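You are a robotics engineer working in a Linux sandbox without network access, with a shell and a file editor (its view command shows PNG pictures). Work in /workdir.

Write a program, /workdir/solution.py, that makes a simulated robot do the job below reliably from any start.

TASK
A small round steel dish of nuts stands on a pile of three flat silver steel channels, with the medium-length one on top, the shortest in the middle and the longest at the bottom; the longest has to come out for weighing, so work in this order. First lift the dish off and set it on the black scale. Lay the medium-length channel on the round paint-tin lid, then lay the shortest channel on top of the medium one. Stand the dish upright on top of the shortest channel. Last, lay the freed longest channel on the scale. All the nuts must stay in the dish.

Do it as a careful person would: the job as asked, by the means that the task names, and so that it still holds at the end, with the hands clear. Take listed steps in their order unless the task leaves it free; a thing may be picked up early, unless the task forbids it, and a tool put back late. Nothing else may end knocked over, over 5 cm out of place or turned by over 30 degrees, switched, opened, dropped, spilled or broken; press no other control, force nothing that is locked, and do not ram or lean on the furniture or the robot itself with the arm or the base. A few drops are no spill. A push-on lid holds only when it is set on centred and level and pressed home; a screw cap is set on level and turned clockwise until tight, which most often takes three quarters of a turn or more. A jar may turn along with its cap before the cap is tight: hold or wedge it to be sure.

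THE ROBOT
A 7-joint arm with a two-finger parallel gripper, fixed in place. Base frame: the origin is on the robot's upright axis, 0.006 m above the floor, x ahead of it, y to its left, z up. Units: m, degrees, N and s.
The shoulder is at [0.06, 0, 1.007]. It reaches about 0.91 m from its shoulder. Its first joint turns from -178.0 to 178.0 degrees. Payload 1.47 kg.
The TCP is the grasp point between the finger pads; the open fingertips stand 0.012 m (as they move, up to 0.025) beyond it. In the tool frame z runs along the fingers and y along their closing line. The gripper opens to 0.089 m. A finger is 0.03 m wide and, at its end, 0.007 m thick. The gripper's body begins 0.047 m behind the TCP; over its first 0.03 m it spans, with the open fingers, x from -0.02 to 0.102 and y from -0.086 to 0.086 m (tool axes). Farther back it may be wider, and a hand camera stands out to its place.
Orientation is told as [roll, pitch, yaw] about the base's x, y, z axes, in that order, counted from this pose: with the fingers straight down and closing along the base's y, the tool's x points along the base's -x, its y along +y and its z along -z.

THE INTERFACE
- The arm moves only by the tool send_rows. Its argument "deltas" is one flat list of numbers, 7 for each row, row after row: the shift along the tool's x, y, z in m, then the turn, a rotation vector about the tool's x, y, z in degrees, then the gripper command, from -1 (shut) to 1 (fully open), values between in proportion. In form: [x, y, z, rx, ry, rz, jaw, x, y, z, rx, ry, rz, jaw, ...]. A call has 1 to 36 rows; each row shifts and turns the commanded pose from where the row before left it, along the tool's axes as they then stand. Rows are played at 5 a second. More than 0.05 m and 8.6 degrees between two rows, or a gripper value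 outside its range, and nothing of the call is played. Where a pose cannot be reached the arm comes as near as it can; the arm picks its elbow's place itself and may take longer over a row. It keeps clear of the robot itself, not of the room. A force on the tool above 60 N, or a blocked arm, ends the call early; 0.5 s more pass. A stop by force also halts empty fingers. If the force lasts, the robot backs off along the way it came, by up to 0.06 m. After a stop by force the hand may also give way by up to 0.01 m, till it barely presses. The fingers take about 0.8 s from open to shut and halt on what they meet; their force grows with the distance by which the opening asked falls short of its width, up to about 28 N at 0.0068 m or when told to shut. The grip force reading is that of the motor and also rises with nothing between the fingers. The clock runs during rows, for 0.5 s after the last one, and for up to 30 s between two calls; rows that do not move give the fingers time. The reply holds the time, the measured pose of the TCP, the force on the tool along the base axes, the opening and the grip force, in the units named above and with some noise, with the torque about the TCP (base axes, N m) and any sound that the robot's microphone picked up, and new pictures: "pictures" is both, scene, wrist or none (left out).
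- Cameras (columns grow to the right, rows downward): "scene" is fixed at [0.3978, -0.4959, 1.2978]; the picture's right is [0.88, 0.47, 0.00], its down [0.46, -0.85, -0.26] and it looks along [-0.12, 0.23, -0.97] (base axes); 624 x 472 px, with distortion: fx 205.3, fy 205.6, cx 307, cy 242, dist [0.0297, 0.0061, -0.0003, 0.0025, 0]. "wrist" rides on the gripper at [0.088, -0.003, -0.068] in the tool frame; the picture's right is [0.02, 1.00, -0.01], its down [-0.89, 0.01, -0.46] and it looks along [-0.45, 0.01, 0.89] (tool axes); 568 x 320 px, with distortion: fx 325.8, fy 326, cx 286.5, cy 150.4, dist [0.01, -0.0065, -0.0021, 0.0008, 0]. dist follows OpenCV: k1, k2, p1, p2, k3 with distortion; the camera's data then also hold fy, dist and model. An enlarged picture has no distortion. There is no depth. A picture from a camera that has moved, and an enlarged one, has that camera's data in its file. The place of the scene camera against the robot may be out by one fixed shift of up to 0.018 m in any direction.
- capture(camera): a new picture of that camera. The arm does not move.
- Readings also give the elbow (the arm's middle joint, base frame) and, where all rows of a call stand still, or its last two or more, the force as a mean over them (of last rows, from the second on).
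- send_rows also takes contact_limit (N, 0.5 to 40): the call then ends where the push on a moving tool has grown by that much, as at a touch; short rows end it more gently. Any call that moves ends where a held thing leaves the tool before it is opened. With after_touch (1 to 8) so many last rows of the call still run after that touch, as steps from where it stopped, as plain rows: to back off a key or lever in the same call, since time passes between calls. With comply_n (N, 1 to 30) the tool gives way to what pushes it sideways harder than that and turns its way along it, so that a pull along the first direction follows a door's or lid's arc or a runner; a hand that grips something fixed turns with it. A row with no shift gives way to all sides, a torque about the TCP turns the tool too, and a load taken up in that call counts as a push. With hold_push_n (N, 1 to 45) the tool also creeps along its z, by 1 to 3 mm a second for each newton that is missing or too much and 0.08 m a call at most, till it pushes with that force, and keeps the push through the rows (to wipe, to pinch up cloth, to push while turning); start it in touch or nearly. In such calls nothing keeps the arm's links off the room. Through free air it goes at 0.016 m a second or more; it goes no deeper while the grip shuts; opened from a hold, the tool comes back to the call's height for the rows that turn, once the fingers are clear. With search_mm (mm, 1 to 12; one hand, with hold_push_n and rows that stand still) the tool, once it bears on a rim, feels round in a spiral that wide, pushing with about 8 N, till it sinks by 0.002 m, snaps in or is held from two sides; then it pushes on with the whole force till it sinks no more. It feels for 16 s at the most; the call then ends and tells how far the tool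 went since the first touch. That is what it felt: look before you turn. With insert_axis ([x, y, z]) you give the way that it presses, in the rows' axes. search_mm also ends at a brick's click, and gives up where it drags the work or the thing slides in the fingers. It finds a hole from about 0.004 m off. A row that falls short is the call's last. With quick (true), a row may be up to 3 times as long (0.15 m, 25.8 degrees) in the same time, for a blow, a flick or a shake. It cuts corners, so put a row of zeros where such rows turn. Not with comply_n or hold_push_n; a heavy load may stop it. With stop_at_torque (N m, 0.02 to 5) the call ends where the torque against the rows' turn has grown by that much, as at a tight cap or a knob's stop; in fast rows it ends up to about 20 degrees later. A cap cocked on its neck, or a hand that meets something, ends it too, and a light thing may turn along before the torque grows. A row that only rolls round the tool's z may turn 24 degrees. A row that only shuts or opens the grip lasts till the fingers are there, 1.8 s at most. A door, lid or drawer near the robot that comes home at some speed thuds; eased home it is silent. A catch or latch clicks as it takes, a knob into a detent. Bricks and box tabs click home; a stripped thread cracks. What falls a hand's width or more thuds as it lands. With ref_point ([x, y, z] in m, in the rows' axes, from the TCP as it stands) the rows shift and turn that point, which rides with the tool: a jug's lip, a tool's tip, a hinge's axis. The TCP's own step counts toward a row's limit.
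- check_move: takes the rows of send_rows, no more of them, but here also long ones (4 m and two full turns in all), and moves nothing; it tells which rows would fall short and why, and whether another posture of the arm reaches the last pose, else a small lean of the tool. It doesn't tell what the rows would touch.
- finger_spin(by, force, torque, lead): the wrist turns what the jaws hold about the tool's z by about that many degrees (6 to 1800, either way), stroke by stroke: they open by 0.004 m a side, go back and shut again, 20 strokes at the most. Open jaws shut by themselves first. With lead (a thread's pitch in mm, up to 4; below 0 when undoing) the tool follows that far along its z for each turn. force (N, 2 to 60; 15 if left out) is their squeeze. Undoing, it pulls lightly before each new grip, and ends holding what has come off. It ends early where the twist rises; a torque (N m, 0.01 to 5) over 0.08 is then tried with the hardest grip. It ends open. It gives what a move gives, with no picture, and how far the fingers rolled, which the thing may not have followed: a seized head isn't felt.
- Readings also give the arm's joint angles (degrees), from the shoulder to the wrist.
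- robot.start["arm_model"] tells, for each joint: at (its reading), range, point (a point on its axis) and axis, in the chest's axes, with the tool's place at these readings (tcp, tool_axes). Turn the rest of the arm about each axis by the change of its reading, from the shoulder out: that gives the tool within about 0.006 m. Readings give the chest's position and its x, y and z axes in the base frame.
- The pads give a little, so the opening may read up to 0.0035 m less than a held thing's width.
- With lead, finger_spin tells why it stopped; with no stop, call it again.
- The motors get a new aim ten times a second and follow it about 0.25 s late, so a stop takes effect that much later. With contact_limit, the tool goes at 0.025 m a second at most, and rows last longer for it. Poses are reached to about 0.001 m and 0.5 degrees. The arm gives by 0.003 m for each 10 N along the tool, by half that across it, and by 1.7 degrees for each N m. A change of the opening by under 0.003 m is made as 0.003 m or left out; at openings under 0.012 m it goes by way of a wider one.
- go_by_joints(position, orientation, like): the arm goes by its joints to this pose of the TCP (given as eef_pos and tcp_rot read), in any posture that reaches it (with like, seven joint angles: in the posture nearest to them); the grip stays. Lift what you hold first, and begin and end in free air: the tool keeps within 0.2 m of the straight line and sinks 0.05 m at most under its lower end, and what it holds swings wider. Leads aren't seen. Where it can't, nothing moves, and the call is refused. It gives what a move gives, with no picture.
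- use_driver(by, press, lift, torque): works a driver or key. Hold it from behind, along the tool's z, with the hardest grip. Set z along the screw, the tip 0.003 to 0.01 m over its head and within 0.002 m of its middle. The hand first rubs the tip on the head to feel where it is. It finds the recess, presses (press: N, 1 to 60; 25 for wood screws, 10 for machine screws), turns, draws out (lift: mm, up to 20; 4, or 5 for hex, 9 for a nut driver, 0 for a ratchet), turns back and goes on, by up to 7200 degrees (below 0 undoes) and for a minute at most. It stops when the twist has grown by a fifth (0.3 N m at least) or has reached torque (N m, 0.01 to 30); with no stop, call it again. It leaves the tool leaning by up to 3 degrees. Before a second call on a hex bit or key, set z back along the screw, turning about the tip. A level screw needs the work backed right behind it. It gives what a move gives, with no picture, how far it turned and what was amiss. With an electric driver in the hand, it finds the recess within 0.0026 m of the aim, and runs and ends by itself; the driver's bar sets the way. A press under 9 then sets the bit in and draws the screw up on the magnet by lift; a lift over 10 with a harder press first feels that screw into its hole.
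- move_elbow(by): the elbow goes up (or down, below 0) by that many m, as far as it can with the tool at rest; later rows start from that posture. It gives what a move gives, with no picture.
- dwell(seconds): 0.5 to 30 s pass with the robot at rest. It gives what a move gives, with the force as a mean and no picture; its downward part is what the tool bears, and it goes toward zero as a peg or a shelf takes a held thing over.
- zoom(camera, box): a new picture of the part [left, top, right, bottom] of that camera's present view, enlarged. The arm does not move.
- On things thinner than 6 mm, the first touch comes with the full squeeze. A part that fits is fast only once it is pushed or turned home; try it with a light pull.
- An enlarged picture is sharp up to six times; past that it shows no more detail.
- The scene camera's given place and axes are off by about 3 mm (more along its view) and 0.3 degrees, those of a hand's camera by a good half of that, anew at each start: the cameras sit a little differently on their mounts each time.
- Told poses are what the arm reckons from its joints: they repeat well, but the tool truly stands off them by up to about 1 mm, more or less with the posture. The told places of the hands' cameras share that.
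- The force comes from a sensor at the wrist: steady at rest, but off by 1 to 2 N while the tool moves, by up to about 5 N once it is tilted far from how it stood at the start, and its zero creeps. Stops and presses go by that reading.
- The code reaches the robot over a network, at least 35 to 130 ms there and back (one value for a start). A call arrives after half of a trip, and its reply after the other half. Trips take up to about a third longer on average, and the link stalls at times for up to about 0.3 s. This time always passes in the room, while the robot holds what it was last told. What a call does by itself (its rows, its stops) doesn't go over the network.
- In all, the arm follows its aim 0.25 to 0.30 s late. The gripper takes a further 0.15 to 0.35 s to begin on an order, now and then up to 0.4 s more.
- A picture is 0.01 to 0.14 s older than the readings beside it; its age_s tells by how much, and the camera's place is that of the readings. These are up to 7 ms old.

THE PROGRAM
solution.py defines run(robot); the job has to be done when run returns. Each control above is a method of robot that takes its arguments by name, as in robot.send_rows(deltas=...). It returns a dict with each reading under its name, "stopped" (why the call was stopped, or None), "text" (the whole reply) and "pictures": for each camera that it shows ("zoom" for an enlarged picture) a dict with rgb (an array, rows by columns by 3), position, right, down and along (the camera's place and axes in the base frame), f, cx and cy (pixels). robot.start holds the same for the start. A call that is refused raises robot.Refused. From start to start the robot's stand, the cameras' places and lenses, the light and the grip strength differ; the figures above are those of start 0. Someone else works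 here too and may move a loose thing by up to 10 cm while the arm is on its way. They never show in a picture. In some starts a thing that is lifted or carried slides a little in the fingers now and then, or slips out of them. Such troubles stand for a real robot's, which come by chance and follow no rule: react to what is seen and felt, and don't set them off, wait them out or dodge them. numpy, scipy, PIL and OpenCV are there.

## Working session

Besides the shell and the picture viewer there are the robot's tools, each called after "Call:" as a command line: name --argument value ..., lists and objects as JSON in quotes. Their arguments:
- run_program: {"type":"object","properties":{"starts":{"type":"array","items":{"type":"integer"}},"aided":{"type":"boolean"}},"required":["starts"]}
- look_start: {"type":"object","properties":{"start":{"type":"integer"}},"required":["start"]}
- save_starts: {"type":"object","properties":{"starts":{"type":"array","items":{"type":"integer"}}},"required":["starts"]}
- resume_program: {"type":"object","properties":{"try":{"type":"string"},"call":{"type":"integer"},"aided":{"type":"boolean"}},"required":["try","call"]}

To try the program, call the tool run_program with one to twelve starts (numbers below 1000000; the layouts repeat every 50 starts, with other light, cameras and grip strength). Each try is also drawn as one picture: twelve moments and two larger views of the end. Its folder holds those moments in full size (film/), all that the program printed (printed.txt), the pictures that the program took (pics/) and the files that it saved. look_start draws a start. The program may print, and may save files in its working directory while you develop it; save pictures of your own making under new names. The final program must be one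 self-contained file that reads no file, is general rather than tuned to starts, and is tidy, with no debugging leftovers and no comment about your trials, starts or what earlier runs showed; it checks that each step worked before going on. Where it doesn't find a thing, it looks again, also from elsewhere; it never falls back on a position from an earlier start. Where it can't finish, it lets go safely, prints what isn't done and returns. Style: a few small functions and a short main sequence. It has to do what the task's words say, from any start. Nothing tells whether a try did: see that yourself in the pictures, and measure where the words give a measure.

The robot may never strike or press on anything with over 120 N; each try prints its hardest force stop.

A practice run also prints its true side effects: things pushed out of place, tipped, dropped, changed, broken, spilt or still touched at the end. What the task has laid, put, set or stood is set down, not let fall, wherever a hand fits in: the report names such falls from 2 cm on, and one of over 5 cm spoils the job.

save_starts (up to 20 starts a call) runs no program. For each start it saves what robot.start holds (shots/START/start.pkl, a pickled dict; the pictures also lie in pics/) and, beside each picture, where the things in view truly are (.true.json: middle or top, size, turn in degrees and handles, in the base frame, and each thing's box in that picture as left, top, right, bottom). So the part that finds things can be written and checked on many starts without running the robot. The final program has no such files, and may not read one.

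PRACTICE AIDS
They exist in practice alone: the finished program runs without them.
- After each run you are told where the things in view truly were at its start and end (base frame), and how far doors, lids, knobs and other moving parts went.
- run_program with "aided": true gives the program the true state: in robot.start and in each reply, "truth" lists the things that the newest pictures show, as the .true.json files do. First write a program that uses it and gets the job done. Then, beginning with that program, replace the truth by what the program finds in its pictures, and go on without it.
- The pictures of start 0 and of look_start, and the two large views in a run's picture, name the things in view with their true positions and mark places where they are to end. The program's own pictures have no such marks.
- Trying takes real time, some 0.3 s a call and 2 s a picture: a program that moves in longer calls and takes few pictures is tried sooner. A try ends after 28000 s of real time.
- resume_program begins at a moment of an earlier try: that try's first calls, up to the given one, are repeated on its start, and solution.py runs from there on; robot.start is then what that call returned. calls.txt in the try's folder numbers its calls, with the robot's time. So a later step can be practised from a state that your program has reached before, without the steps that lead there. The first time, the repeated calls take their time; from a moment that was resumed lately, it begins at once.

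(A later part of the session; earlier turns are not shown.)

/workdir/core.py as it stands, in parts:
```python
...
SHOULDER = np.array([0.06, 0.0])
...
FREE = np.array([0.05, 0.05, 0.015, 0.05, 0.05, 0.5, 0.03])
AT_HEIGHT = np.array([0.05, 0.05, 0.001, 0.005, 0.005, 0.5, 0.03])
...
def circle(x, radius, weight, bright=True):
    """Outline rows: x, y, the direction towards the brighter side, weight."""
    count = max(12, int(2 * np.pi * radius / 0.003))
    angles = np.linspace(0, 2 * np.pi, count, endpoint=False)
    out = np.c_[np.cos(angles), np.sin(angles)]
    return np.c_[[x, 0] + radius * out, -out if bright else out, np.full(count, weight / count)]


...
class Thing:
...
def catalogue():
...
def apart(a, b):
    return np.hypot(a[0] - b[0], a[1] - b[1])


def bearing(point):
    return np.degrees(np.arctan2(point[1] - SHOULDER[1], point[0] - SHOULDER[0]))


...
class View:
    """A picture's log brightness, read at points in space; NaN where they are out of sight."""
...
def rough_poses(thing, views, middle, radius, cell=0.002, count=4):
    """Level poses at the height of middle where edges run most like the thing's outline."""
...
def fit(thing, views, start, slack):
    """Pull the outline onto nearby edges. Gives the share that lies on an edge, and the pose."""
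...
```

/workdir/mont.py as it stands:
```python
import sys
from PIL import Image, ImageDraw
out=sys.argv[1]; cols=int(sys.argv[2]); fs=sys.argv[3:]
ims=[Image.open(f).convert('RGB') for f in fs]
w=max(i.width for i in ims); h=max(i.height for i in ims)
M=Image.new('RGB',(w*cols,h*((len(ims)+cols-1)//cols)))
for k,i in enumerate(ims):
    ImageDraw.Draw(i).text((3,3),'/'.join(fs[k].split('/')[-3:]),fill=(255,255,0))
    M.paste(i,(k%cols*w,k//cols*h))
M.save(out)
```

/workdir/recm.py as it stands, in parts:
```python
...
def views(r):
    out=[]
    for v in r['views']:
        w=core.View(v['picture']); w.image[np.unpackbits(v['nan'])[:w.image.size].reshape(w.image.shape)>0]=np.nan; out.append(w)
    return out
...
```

View /workdir/m.png

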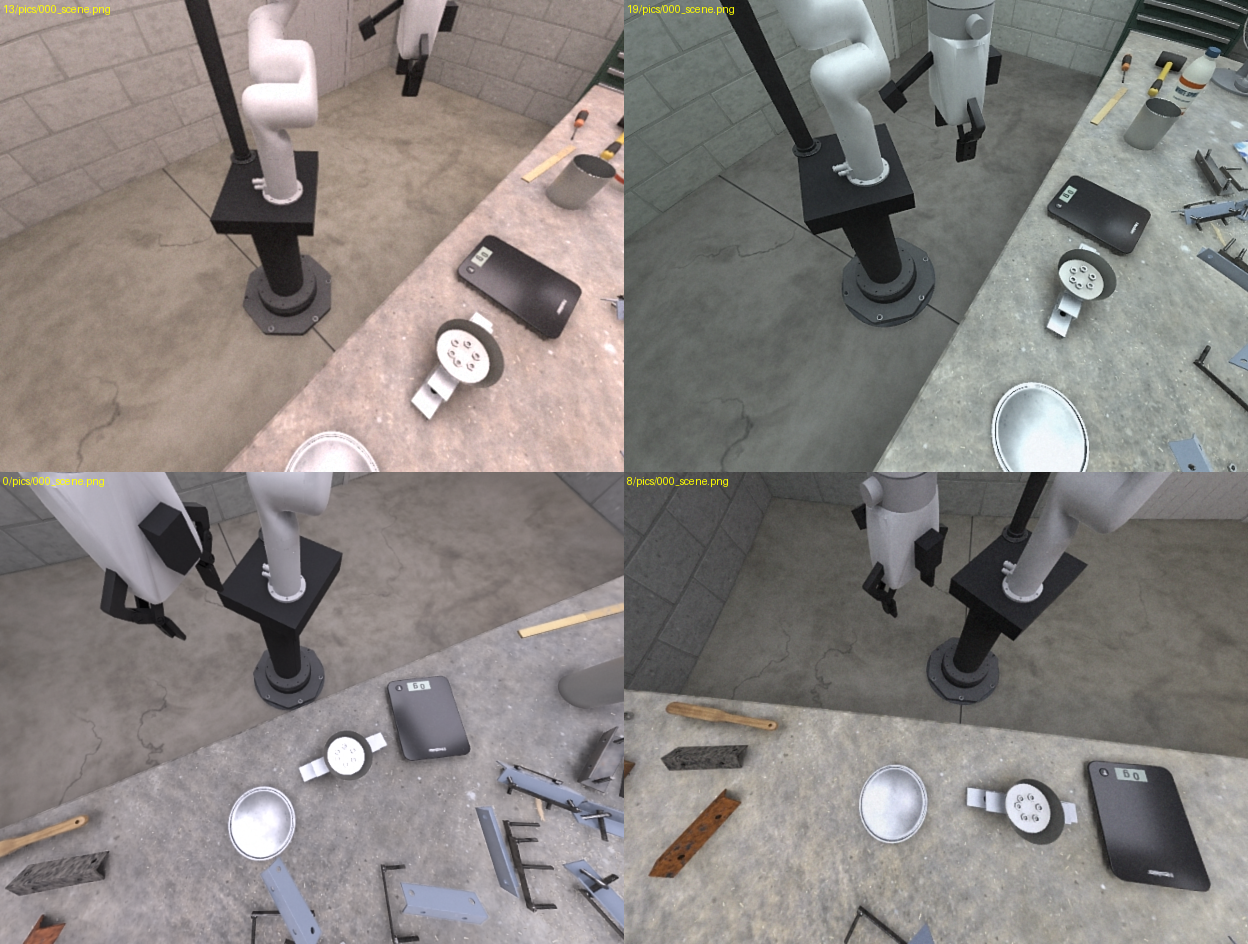

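```bash
cd /workdir && cat > geo.py <<'E'
import json,numpy as np,pickle
def truth(s):
    T={}
    for cam in ('wrist','scene'):
        for t in json.load(open(f'shots/{s}/pics/000_{cam}.true.json'))['things']:
            n = {'nut dish':'dish','parts scale pan':'scale','paint tin lid':'lid'}.get(t['name'])
            if t['name']=='punched channel': n = 'S' if t['size'][0]<0.13 else 'M' if t['size'][0]<0.2 else 'L'
            if n: T[n]=np.array([*t.get('centre',t.get('top')),t['yaw']])
    return T
if __name__=='__main__':
  import core
  for s in range(20):
    T=truth(s); d=T['dish']; st=pickle.load(open(f'shots/{s}/start.pkl','rb'))
    print(s,' '.join(f"{n}: r{core.apart(T[n],core.SHOULDER):.3f} b{core.bearing(T[n]):.0f} d{core.apart(T[n],d):.2f} y{T[n][3]:.0f} |" for n in ('L','scale','lid') if n in T), 'tcp b%.0f'%core.bearing(st['eef_pos']), np.round(st['eef_pos'],2))
E
python3 geo.py; grep -n "reach" runs/008_start19/log.txt | cut -c1-260 | head -5
```

```text
0 L: r0.584 b-46 d0.00 y-129 | scale: r0.612 b-22 d0.24 y-145 | lid: r0.714 b-65 d0.25 y173 | tcp b-77 [ 0.14 -0.36  1.05]
1 L: r0.646 b-56 d0.00 y-139 | scale: r0.685 b-34 d0.26 y-145 | lid: r0.653 b-77 d0.23 y-134 | tcp b-104 [-0.04 -0.39  1.05]
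2 L: r0.662 b-54 d0.00 y-138 | scale: r0.693 b-33 d0.25 y-129 | lid: r0.744 b-76 d0.28 y-116 | tcp b-46 [ 0.4  -0.35  1.04]
3 L: r0.571 b-52 d0.00 y-138 | scale: r0.633 b-29 d0.25 y-127 | lid: r0.617 b-75 d0.24 y-100 | tcp b-93 [ 0.04 -0.52  1.05]
4 L: r0.579 b-50 d0.00 y-131 | scale: r0.609 b-25 d0.26 y-111 | lid: r0.701 b-74 d0.30 y-157 | tcp b-77 [ 0.16 -0.43  1.01]
5 L: r0.636 b-54 d0.00 y-136 | scale: r0.662 b-33 d0.24 y-153 | lid: r0.756 b-76 d0.29 y-81 | tcp b-100 [-0.01 -0.4   1.  ]
6 L: r0.578 b-49 d0.00 y-137 | scale: r0.649 b-25 d0.27 y-122 | lid: r0.642 b-77 d0.30 y-113 | tcp b-81 [ 0.13 -0.45  1.07]
7 L: r0.564 b-52 d0.00 y-135 | scale: r0.610 b-26 d0.27 y-122 | lid: r0.590 b-76 d0.24 y-109 | tcp b-5 [ 0.44 -0.03  1.08]
8 L: r0.656 b-55 d0.00 y-142 | scale: r0.693 b-35 d0.25 y-139 | lid: r0.759 b-77 d0.29 y-159 | tcp b-99 [-0.01 -0.44  1.  ]
9 L: r0.631 b-53 d0.00 y-139 | scale: r0.677 b-32 d0.25 y-121 | lid: r0.712 b-71 d0.23 y-166 | tcp b-12 [ 0.45 -0.09  1.06]
10 L: r0.634 b-56 d0.00 y-141 | scale: r0.680 b-33 d0.26 y-130 | lid: r0.742 b-74 d0.24 y-143 | tcp b-39 [ 0.42 -0.29  0.98]
11 L: r0.636 b-47 d0.00 y-129 | scale: r0.682 b-25 d0.26 y-114 | lid: r0.762 b-70 d0.30 y-174 | tcp b-81 [ 0.11 -0.35  1.03]
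12 L: r0.633 b-49 d0.00 y-138 | scale: r0.699 b-28 d0.24 y-133 | lid: r0.618 b-70 d0.24 y-114 | tcp b-36 [ 0.45 -0.28  1.02]
13 L: r0.637 b-51 d0.00 y-134 | scale: r0.685 b-29 d0.26 y-134 | lid: r0.713 b-76 d0.30 y-79 | tcp b-5 [ 0.37 -0.03  1.08]
14 L: r0.622 b-47 d0.00 y-136 | scale: r0.679 b-25 d0.25 y-123 | lid: r0.700 b-70 d0.27 y-119 | tcp b-56 [ 0.24 -0.27  1.08]
15 L: r0.585 b-47 d0.00 y-130 | scale: r0.613 b-23 d0.25 y-114 | lid: r0.689 b-68 d0.26 y174 | tcp b-40 [ 0.43 -0.32  1.06]
16 L: r0.572 b-47 d0.00 y-133 | scale: r0.631 b-22 d0.27 y-123 | lid: r0.688 b-66 d0.24 y-106 | tcp b-37 [ 0.4  -0.25  1.05]
17 L: r0.599 b-47 d0.00 y-134 | scale: r0.667 b-25 d0.25 y-141 | lid: r0.700 b-72 d0.30 y-175 | tcp b-53 [ 0.29 -0.31  1.08]
18 L: r0.656 b-46 d0.00 y-133 | scale: r0.698 b-26 d0.24 y-114 | lid: r0.759 b-62 d0.23 y-119 | tcp b-69 [ 0.2  -0.37  1.07]
19 L: r0.630 b-56 d0.00 y-142 | scale: r0.664 b-36 d0.24 y-150 | lid: r0.747 b-79 d0.29 y-87 | tcp b-62 [ 0.21 -0.29  1.03]
47: 249.8 #126 !! send_rows ['out of reach, approached as far as the arm can: row 12 (row 12: the arm is stretched; short by 0.013 m and 0.0 degrees)'] [-24.4, 72.4, -10.4, 27.1, -7.4, 91.1, 121.6]
53: 302.1 #150 !! send_rows ['out of reach, approached as far as the arm can: row 12 (row 12: the arm is stretched; short by 0.012 m and 0.0 degrees)'] [-25.5, 76.3, -8.3, 19.3, -8.8, 94.8, 121.0]
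59: 355.0 #174 !! send_rows ['out of reach, approached as far as the arm can: row 12 (row 12: the arm is stretched; short by 0.012 m and 0.0 degrees)'] [-24.3, 73.0, -11.8, 25.9, -5.7, 91.8, 120.8]
60: 356.2 #175 !! send_rows ['out of reach, approached as far as the arm can: row 3 (row 3: the arm is stretched; short by 0.004 m and 0.0 degrees)'] [-24.3, 72.8, -12.8, 22.9, -4.9, 94.8, 120.0]
61: 358.5 #177 !! send_rows ['out of reach, approached as far as the arm can: row 1 (row 1: the arm is stretched; short by 0.006 m and 0.0 degrees)'] [-23.4, 70.7, -14.5, 26.6, -3.6, 93.3, 119.8]
```

Call:
save_starts --starts '[50,51,52,53,54,55,56,57,58,59,60,61,62,63,64,65,66,67,68,69]'

```text
shots/50: start.pkl, pics/000_scene.true.json, pics/000_wrist.true.json
shots/51: start.pkl, 
shots/52: start.pkl, pics/000_scene.true.json, pics/000_wrist.true.json
shots/53: start.pkl, pics/000_scene.true.json, pics/000_wrist.true.json
shots/54: start.pkl, pics/000_scene.true.json, pics/000_wrist.true.json
shots/55: start.pkl, pics/000_scene.true.json, pics/000_wrist.true.json
shots/56: start.pkl, pics/000_scene.true.json, pics/000_wrist.true.json
shots/57: start.pkl, pics/000_scene.true.json, pics/000_wrist.true.json
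shots/58: start.pkl, pics/000_scene.true.json, pics/000_wrist.true.json
shots/59: start.pkl, pics/000_scene.true.json, pics/000_wrist.true.json
shots/60: start.pkl, pics/000_scene.true.json, pics/000_wrist.true.json
shots/61: start.pkl, pics/000_scene.true.json, pics/000_wrist.true.json
shots/62: start.pkl, 
shots/63: start.pkl, pics/000_scene.true.json, pics/000_wrist.true.json
shots/64: start.pkl, pics/000_scene.true.json, pics/000_wrist.true.json
shots/65: start.pkl, pics/000_scene.true.json, pics/000_wrist.true.json
shots/66: start.pkl, pics/000_scene.true.json, pics/000_wrist.true.json
shots/67: start.pkl, pics/000_scene.true.json, pics/000_wrist.true.json
shots/68: start.pkl, pics/000_scene.true.json, pics/000_wrist.true.json
shots/69: start.pkl, pics/000_scene.true.json, pics/000_wrist.true.json
```

```bash
cd /workdir && python3 - <<'E'
import json
for t in json.load(open('shots/0/pics/000_scene.true.json'))['things']: print(str(t)[:220])
E
cat runs/008*/log.txt | grep -E "confirm|hand" | awk '{print $3,$4,$5}' | sort | awk '{k=$1" "$2; a[k]=a[k]" "$3} END{for(k in a) print k, a[k]}' | sort
cat runs/008*/log.txt | grep -E "recognise" | awk '{print $3,$4,$5}' | sort -u| awk '{k=$1" "$2; a[k]=a[k]" "$3} END{for(k in a) print k, a[k]}' | sort
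```

```text
{'name': 'nut dish', 'centre': [0.467, -0.419, 0.816], 'size': [0.112, 0.109, 0.029], 'yaw': -129.0, 'tilt': 0, 'foot_top_z': [0.802, 0.831], 'box': [323, 258, 373, 309]}
{'name': 'parts scale pan', 'top': [0.626, -0.234, 0.772], 'size': [0.146, 0.14], 'yaw': -145.0}
{'name': 'punched channel', 'centre': [0.467, -0.419, 0.794], 'size': [0.167, 0.037, 0.016], 'yaw': -129.0, 'tilt': 0, 'foot_top_z': [0.786, 0.802], 'box': [311, 263, 380, 305]}
{'name': 'paint tin lid', 'centre': [0.361, -0.648, 0.76], 'size': [0.159, 0.159, 0.006], 'yaw': 173.0, 'tilt': 2, 'foot_top_z': [0.753, 0.767], 'box': [228, 314, 295, 389]}
{'name': 'punched channel', 'centre': [0.467, -0.419, 0.778], 'size': [0.094, 0.037, 0.016], 'yaw': -129.0, 'tilt': 0, 'foot_top_z': [0.77, 0.786]}
{'name': 'punched channel', 'centre': [0.467, -0.419, 0.762], 'size': [0.233, 0.037, 0.016], 'yaw': -129.0, 'tilt': 0, 'foot_top_z': [0.754, 0.77], 'box': [298, 260, 387, 310]}
{'name': 'nut', 'centre': [0.446, -0.421, 0.809], 'size': [0.013, 0.015, 0.006], 'yaw': -144.0, 'tilt': 0, 'foot_top_z': [0.806, 0.812], 'box': [335, 277, 341, 283]}
{'name': 'nut', 'centre': [0.455, -0.402, 0.809], 'size': [0.013, 0.015, 0.006], 'yaw': -167.0, 'tilt': 0, 'foot_top_z': [0.806, 0.812], 'box': [342, 271, 348, 277]}
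{'name': 'nut', 'centre': [0.454, -0.436, 0.809], 'size': [0.013, 0.015, 0.006], 'yaw': 101.0, 'tilt': 0, 'foot_top_z': [0.806, 0.812], 'box': [335, 284, 342, 290]}
{'name': 'nut', 'centre': [0.477, -0.401, 0.809], 'size': [0.013, 0.015, 0.006], 'yaw': 170.0, 'tilt': 0, 'foot_top_z': [0.806, 0.812], 'box': [350, 276, 356, 281]}
{'name': 'nut', 'centre': [0.475, -0.438, 0.809], 'size': [0.013, 0.015, 0.006], 'yaw': 124.0, 'tilt': 0, 'foot_top_z': [0.806, 0.812], 'box': [342, 289, 349, 295]}
{'name': 'nut', 'centre': [0.488, -0.42, 0.809], 'size': [0.013, 0.015, 0.006], 'yaw': 147.0, 'tilt': 0, 'foot_top_z': [0.806, 0.812], 'box': [351, 284, 357, 292]}
confirm L  1.00 1.00 1.00 1.00 1.00 1.00 1.00 1.00 1.00 1.00 1.00 1.00 1.00
confirm M  0.81 0.82 0.83 0.84 0.84 0.84 0.85 0.88 0.90 0.98
confirm S  0.85 0.86 0.89 0.90 0.90 0.91 0.91 0.92 0.93 0.93
confirm dish  0.98 0.99 0.99 0.99 1.00 1.00 1.00 1.00 1.00 1.00 1.00
confirm lid  0.72 0.93 0.93 0.95 1.00
confirm scale  0.97 0.99 0.99 1.00 1.00 1.00 1.00 1.00 1.00
hand L  0.99 0.99 1.00
hand M  0.71 0.83 0.85 0.95 0.99
hand S  0.63 0.68 0.79 0.89 0.96
recognise L  0.00/0.70 0.98/0.00 0.99/0.00 1.00/0.00 1.00/0.79
recognise M  0.88/0.70 0.89/0.54 0.89/0.70 0.90/0.40 0.90/0.54 0.90/0.55 0.90/0.71 0.90/0.72 0.90/0.73 0.91/0.00 0.91/0.57 0.91/0.58 0.92/0.59 0.93/0.50 0.93/0.60
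recognise S  0.74/0.48 0.76/0.49 0.78/0.51 0.79/0.49 0.80/0.51 0.82/0.51 0.82/0.55 0.83/0.48 0.83/0.49 0.90/0.64 0.91/0.65 0.91/0.66 0.94/0.66
recognise dish  0.00/0.34 0.96/0.00 0.99/0.00 1.00/0.00 1.00/0.33 1.00/0.35 1.00/0.36 1.00/0.37 1.00/0.39 1.00/0.40 1.00/0.43 1.00/0.71
recognise lid  0.72/0.00 0.73/0.00 0.74/0.00 0.92/0.00 0.93/0.00 0.95/0.00 0.97/0.00 0.98/0.00 0.99/0.00 1.00/0.00
recognise scale  0.00/0.44 0.87/0.00 0.89/0.00 0.92/0.00 0.94/0.00 0.96/0.00 0.97/0.00 0.97/0.73 0.98/0.00 0.99/0.00 1.00/0.00
```

```bash
cd /workdir && cat > t_sc2.py <<'E'
import pickle,sys,time,numpy as np,core,geo
from core import *
scale,lid,dish,*_=catalogue()
lid3=Thing('lid','lid',np.vstack([circle(0,0.0792,0.4),circle(0,0.0765,0.3,bright=False),circle(0,0.0735,0.3)]),0.007)
for s in list(range(20))+[50]+list(range(52,62))+list(range(63,70)):
    T=geo.truth(s); v=View(pickle.load(open(f'shots/{s}/start.pkl','rb'))['pictures']['scene']); out=[]
    for n,th in (('dish',dish),('scale',scale),('lid',lid),('lid',lid3)):
        level=0.76+th.height+(0.048 if n=='dish' else 0)
        t0=time.time()
        ps=[p for p in rough_poses(th,[v],np.r_[SHOULDER,level],0.9,cell=0.003,count=12) if apart(p,SHOULDER)>0.42]
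        fs=[fit(th,[v],p,AT_HEIGHT*[1,1,1,1,1,1,2]) for p in ps]
        ok=[n in T and apart(p,T[n])<0.05 for p in ps]
        g=max([f[0] for f,o in zip(fs,ok) if o],default=0); b=max([f[0] for f,o in zip(fs,ok) if not o],default=0)
        out.append(f"{n} rk{ok.index(True) if any(ok) else '-'} {g:.2f}/{b:.2f}")
    print(s,' | '.join(out),flush=True)
E
python3 t_sc2.py
```

```text
0 dish rk0 1.00/0.74 | scale rk0 0.93/0.00 | lid rk0 1.00/0.66 | lid rk0 0.87/0.66
1 dish rk0 1.00/0.83 | scale rk0 1.00/0.59 | lid rk0 0.97/0.69 | lid rk0 0.82/0.76
2 dish rk0 1.00/0.80 | scale rk0 0.95/0.82 | lid rk0 1.00/0.71 | lid rk0 0.82/0.67
3 dish rk0 1.00/0.79 | scale rk0 0.96/0.68 | lid rk0 0.97/0.67 | lid rk0 0.84/0.69
4 dish rk0 1.00/0.75 | scale rk0 0.94/0.79 | lid rk0 1.00/0.60 | lid rk0 0.85/0.51
5 dish rk0 1.00/0.77 | scale rk0 0.97/0.00 | lid rk0 1.00/0.69 | lid rk0 0.85/0.64
6 dish rk0 1.00/0.78 | scale rk0 1.00/0.55 | lid rk0 1.00/0.66 | lid rk0 0.89/0.66
7 dish rk0 1.00/0.72 | scale rk0 0.98/0.57 | lid rk0 0.96/0.76 | lid rk0 0.72/0.75
8 dish rk0 1.00/0.75 | scale rk0 1.00/0.70 | lid rk0 1.00/0.75 | lid rk0 0.86/0.67
9 dish rk0 1.00/0.57 | scale rk0 0.98/0.00 | lid rk0 1.00/0.58 | lid rk0 0.78/0.50
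10 dish rk0 1.00/0.78 | scale rk0 1.00/0.83 | lid rk0 0.83/0.71 | lid rk0 0.85/0.68
11 dish rk0 1.00/0.81 | scale rk0 0.99/0.44 | lid rk0 1.00/0.56 | lid rk0 0.90/0.56
12 dish rk0 1.00/0.73 | scale rk0 1.00/0.68 | lid rk0 1.00/0.56 | lid rk0 0.82/0.55
13 dish rk0 1.00/0.69 | scale rk0 0.98/0.61 | lid rk- 0.00/0.60 | lid rk- 0.00/0.59
14 dish rk0 1.00/0.67 | scale rk0 0.95/0.62 | lid rk0 0.99/0.58 | lid rk0 0.78/0.58
15 dish rk0 1.00/0.86 | scale rk0 0.99/0.60 | lid rk0 1.00/0.56 | lid rk0 0.79/0.53
16 dish rk0 1.00/0.67 | scale rk0 0.98/0.60 | lid rk0 1.00/0.58 | lid rk0 0.76/0.54
17 dish rk0 1.00/0.76 | scale rk0 0.99/0.58 | lid rk0 1.00/0.65 | lid rk0 0.90/0.76
18 dish rk0 1.00/0.76 | scale rk0 0.99/0.67 | lid rk0 1.00/0.70 | lid rk0 0.83/0.65
19 dish rk0 0.95/0.72 | scale rk0 0.99/0.86 | lid rk0 1.00/0.68 | lid rk0 0.84/0.63
50 dish rk0 1.00/0.63 | scale rk0 0.98/0.00 | lid rk0 1.00/0.51 | lid rk0 0.95/0.54
52 dish rk0 1.00/0.58 | scale rk0 0.99/0.56 | lid rk0 1.00/0.64 | lid rk0 0.70/0.51
53 dish rk0 1.00/0.65 | scale rk0 1.00/0.49 | lid rk0 1.00/0.44 | lid rk0 0.72/0.41
54 dish rk0 1.00/0.65 | scale rk0 0.99/0.73 | lid rk0 1.00/0.71 | lid rk0 0.90/0.61
55 dish rk0 1.00/0.72 | scale rk0 0.96/0.44 | lid rk0 1.00/0.71 | lid rk0 0.80/0.64
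56 dish rk0 1.00/0.79 | scale rk0 0.95/0.59 | lid rk0 1.00/0.58 | lid rk0 0.92/0.63
57 dish rk0 1.00/0.71 | scale rk0 0.96/0.65 | lid rk0 1.00/0.63 | lid rk0 0.95/0.59
58 dish rk0 1.00/0.70 | scale rk0 1.00/0.55 | lid rk0 0.76/0.46 | lid rk0 0.87/0.55
59 dish rk0 1.00/0.64 | scale rk0 0.94/0.85 | lid rk0 1.00/0.61 | lid rk0 0.94/0.51
60 dish rk- 0.00/0.90 | scale rk0 0.91/0.79 | lid rk1 0.65/0.85 | lid rk1 0.67/0.83
61 dish rk0 1.00/0.55 | scale rk0 0.98/0.00 | lid rk0 1.00/0.49 | lid rk0 0.84/0.53
63 dish rk0 1.00/0.94 | scale rk0 0.94/0.46 | lid rk0 0.75/0.56 | lid rk0 0.86/0.50
64 dish rk0 1.00/0.73 | scale rk0 0.97/0.64 | lid rk0 1.00/0.63 | lid rk0 0.90/0.57
65 dish rk0 1.00/0.68 | scale rk0 0.97/0.81 | lid rk0 0.72/0.59 | lid rk0 0.78/0.50
66 dish rk0 1.00/0.65 | scale rk0 0.91/0.54 | lid rk0 1.00/0.65 | lid rk0 0.87/0.59
67 dish rk0 1.00/0.60 | scale rk0 0.99/0.00 | lid rk0 1.00/0.45 | lid rk0 0.92/0.47
68 dish rk0 1.00/0.68 | scale rk0 0.91/0.59 | lid rk0 1.00/0.71 | lid rk0 0.90/0.64
69 dish rk0 0.95/0.84 | scale rk0 0.93/0.81 | lid rk0 0.99/0.61 | lid rk0 0.80/0.61
```

```bash
cd /workdir && python3 mont.py m.png 2 shots/60/pics/000_scene.png shots/63/pics/000_scene.png shots/65/pics/000_scene.png shots/69/pics/000_scene.png; python3 - <<'E'
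import pickle,numpy as np,core
o=[]
for s in list(range(20))+list(range(50,70)):
    st=pickle.load(open(f'shots/{s}/start.pkl','rb'))
    if 'scene' not in st['pictures']: print(s, st['pictures'].keys(), st['text'][:600]); continue
    c=st['pictures']['scene']; p=np.array(c['position']); a=np.array(c['along']); hit=p+a*(0.76-p[2])/a[2]
    o.append(f"{s}: r{core.apart(p,core.SHOULDER):.2f} b{core.bearing(p):.0f} z{p[2]:.2f} hit r{core.apart(hit,core.SHOULDER):.2f} b{core.bearing(hit):.0f}")
print(' | '.join(o))
E
ls shots/51 shots/51/pics
```

```text
0: r0.60 b-56 z1.30 hit r0.46 b-54 | 1: r0.60 b-56 z1.46 hit r0.32 b-66 | 2: r0.64 b-91 z1.46 hit r0.40 b-78 | 3: r0.73 b-62 z1.47 hit r0.63 b-65 | 4: r0.66 b-76 z1.46 hit r0.33 b-79 | 5: r0.60 b-56 z1.47 hit r0.47 b-54 | 6: r0.72 b-62 z1.31 hit r0.43 b-55 | 7: r0.64 b-91 z1.47 hit r0.19 b-58 | 8: r0.66 b-76 z1.30 hit r0.52 b-86 | 9: r0.60 b-56 z1.46 hit r0.34 b-44 | 10: r0.49 b-90 z1.30 hit r0.39 b-47 | 11: r0.73 b-62 z1.47 hit r0.45 b-46 | 12: r0.73 b-62 z1.30 hit r0.54 b-45 | 13: r0.66 b-76 z1.31 hit r0.27 b-56 | 14: r0.73 b-62 z1.47 hit r0.41 b-31 | 15: r0.66 b-76 z1.30 hit r0.53 b-47 | 16: r0.66 b-76 z1.47 hit r0.40 b-48 | 17: r0.73 b-62 z1.31 hit r0.50 b-39 | 18: r0.60 b-55 z1.46 hit r0.41 b-23 | 19: r0.64 b-91 z1.30 hit r0.34 b-71 | 50: r0.73 b-63 z1.46 hit r0.50 b-80 | 51: r0.61 b-56 z1.46 hit r0.63 b-62 | 52: r0.67 b-76 z1.46 hit r0.75 b-58 | 53: r0.60 b-56 z1.47 hit r0.33 b-59 | 54: r0.73 b-62 z1.30 hit r0.57 b-41 | 55: r0.50 b-90 z1.48 hit r0.70 b-48 | 56: r0.50 b-90 z1.47 hit r0.65 b-50 | 57: r0.53 b-71 z1.47 hit r0.82 b-46 | 58: r0.60 b-56 z1.30 hit r0.38 b-67 | 59: r0.66 b-76 z1.46 hit r0.45 b-71 | 60: r0.65 b76 z1.31 hit r3.83 b-94 | 61: r0.73 b-63 z1.47 hit r0.56 b-75 | 62: r0.73 b-62 z1.46 hit r0.44 b-70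 | 63: r0.72 b-62 z1.31 hit r0.41 b-54 | 64: r0.52 b-72 z1.30 hit r0.49 b-54 | 65: r0.50 b-91 z1.46 hit r0.41 b-57 | 66: r0.52 b-72 z1.47 hit r0.47 b-40 | 67: r0.73 b-63 z1.47 hit r0.38 b-76 | 68: r0.66 b-76 z1.46 hit r0.33 b-61 | 69: r0.50 b-90 z1.30 hit r0.50 b-53
shots/51:
pics
start.pkl

shots/51/pics:
000_scene.json
000_scene.png
000_wrist.json
000_wrist.png
```

View /workdir/m.png

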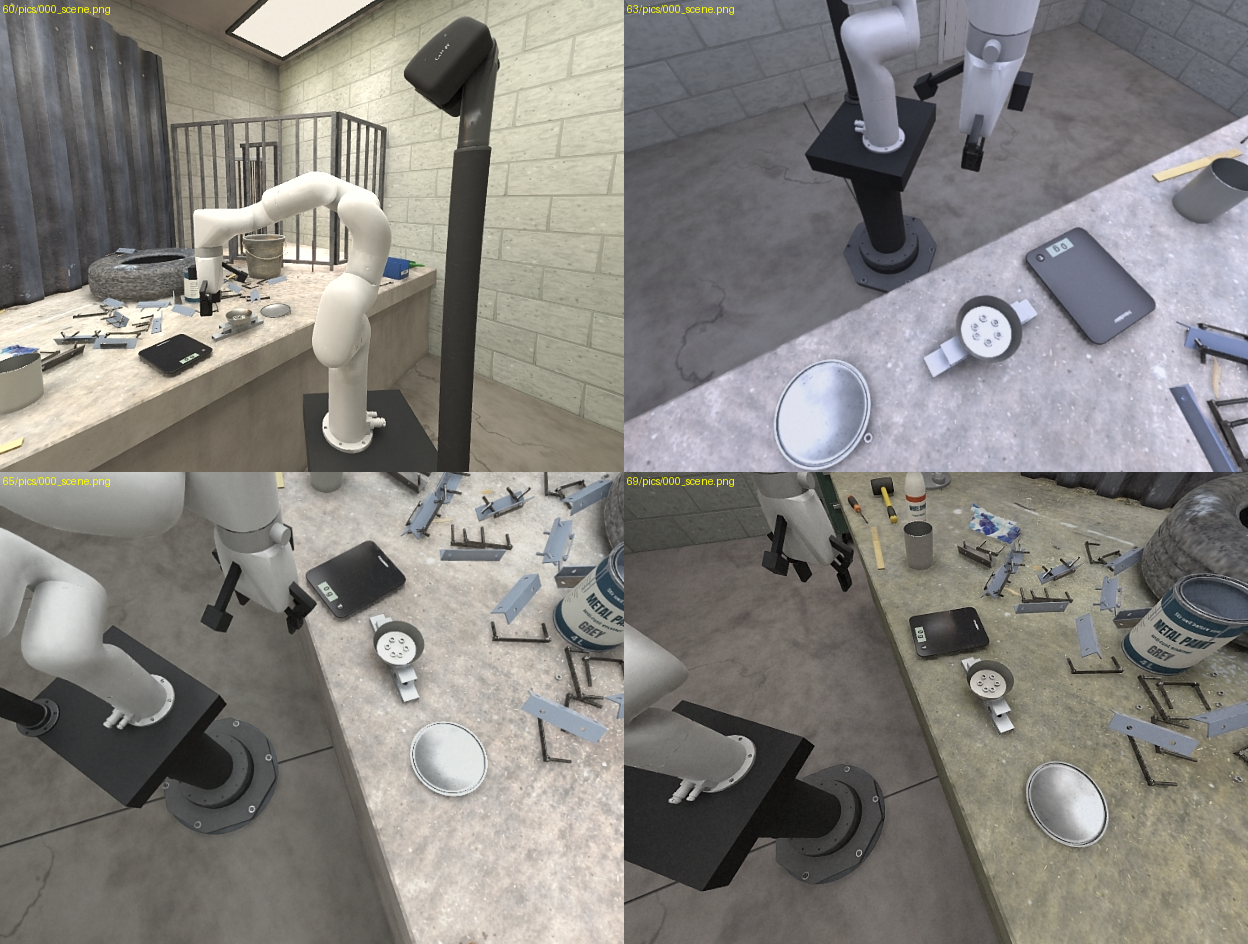

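```bash
cd /workdir && python3 mont.py m.png 2 shots/51/pics/000_scene.png shots/62/pics/000_scene.png
```

```text
(no output)
```

View /workdir/m.png

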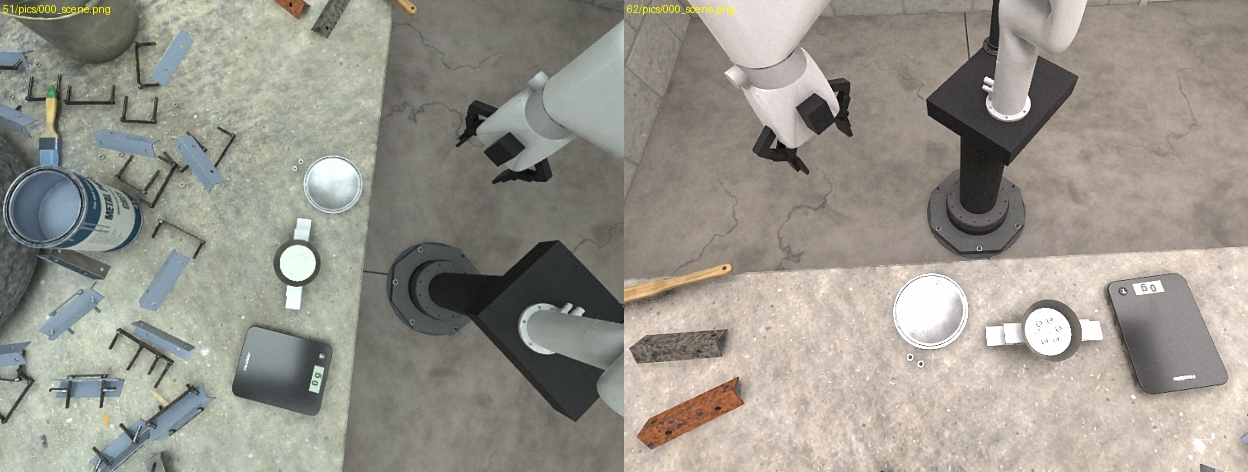

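```bash
cd /workdir && cat > t_lid.py <<'E'
import pickle,glob,numpy as np,core,recm
from core import *
def L(*r): return Thing('lid','lid',np.vstack([circle(0,a,w,b) for a,w,b in r]),0.007)
V={'outer':L((0.0792,1,True)),'three':L((0.0792,.4,True),(0.0765,.3,False),(0.0735,.3,True)),'groove':L((0.0765,.5,False),(0.0735,.5,True)),'three2':L((0.0792,.4,True),(0.076,.3,False),(0.074,.3,True))}
rng=np.random.default_rng(0)
for f in sorted(glob.glob('runs/008*/rec.pkl')):
    k=0
    for r in pickle.load(open(f,'rb')):
        if r['n']!='lid' or r['what']!='recognise' or 'lid' not in r['seen']: continue
        k+=1
        if k not in (1,2,6): continue
        vs=recm.views(r); T=r['T']['lid']; o=[]
        for nm,th in V.items():
            es=[]
            for dz in (-0.006,0,0.006):
                sc,p=max([fit(th,vs,p,FREE) for p in rough_poses(th,vs,T[:3]+[0,0,dz],0.02)],key=lambda a:a[0])
                es.append([sc,1000*apart(p,T),1000*(p-T)[2]])
            es=np.array(es); o.append(f"{nm} {es[:,0].min():.2f}-{es[:,0].max():.2f} xy{es[:,1].max():.1f} z{es[:,2].min():.0f}..{es[:,2].max():.0f}")
        print(f[9:17],k,' | '.join(o))
E
python3 t_lid.py; python3 recm.py 1 2 008_start11:62.9
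```

```text
start11/ 1 outer 0.90-1.00 xy3.0 z-9..1 | three 0.86-0.89 xy3.7 z-1..-0 | groove 0.87-0.90 xy5.3 z-2..1 | three2 0.89-0.90 xy4.0 z-1..1
start11/ 2 outer 0.94-1.00 xy3.2 z-10..0 | three 0.88-0.95 xy3.4 z-1..-0 | groove 0.89-0.90 xy5.2 z-3..-2 | three2 0.93-0.93 xy3.6 z-0..1
start11/ 6 outer 0.73-0.73 xy3.1 z1..1 | three 0.57-0.61 xy2.4 z3..6 | groove 0.53-0.58 xy6.3 z3..14 | three2 0.58-0.58 xy1.7 z4..4
start18/ 1 outer 0.94-1.00 xy3.2 z-10..1 | three 0.95-0.96 xy2.5 z-0..-0 | groove 0.88-0.96 xy3.2 z0..0 | three2 0.92-0.92 xy2.6 z0..0
start18/ 2 outer 0.96-1.00 xy3.4 z-10..1 | three 0.95-0.95 xy3.2 z-0..-0 | groove 0.83-0.95 xy3.7 z-2..1 | three2 0.93-0.94 xy3.8 z1..2
start18/ 6 outer 0.74-0.74 xy2.9 z1..1 | three 0.64-0.64 xy3.5 z1..1 | groove 0.58-0.61 xy3.7 z-5..-1 | three2 0.61-0.62 xy3.5 z1..2
start19/ 1 outer 0.95-1.00 xy4.7 z-8..1 | three 0.97-0.97 xy4.5 z-0..0 | groove 0.94-0.98 xy6.1 z-1..0 | three2 0.92-0.93 xy4.7 z1..1
start19/ 2 outer 0.96-1.00 xy4.7 z-10..0 | three 0.95-0.96 xy4.5 z0..0 | groove 0.85-0.90 xy6.7 z-2..1 | three2 0.93-0.94 xy4.7 z1..1
start19/ 6 outer 0.72-0.73 xy4.5 z-3..1 | three 0.63-0.64 xy4.5 z4..5 | groove 0.59-0.61 xy8.7 z-4..10 | three2 0.60-0.62 xy3.4 z6..6
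start58/ 1 outer 0.78-0.93 xy2.9 z-9..-1 | three 0.85-0.85 xy1.5 z-2..-2 | groove 0.85-0.89 xy1.9 z-2..-0 | three2 0.85-0.87 xy1.3 z-2..-1
start58/ 2 outer 0.91-0.97 xy1.4 z-9..1 | three 0.83-0.85 xy1.5 z-1..-1 | groove 0.89-0.90 xy1.9 z-2..-2 | three2 0.83-0.86 xy1.4 z-1..-0
start58/ 6 outer 0.72-0.73 xy1.5 z2..2 | three 0.59-0.59 xy1.6 z1..1 | groove 0.52-0.55 xy7.2 z5..13 | three2 0.59-0.59 xy1.5 z2..2
start9/r 1 outer 0.90-1.00 xy1.3 z-9..0 | three 0.84-0.86 xy0.9 z-1..-1 | groove 0.91-0.92 xy3.0 z-4..-2 | three2 0.86-0.88 xy1.0 z-0..1
start9/r 2 outer 0.90-1.00 xy1.4 z-11..0 | three 0.83-0.85 xy1.2 z-1..-1 | groove 0.62-0.93 xy3.0 z-3..0 | three2 0.86-0.87 xy1.2 z-0..1
start9/r 6 outer 0.74-0.74 xy1.3 z-0..0 | three 0.54-0.57 xy1.2 z-1..-1 | groove 0.50-0.56 xy7.8 z-11..2 | three2 0.57-0.57 xy1.3 z-0..0
```

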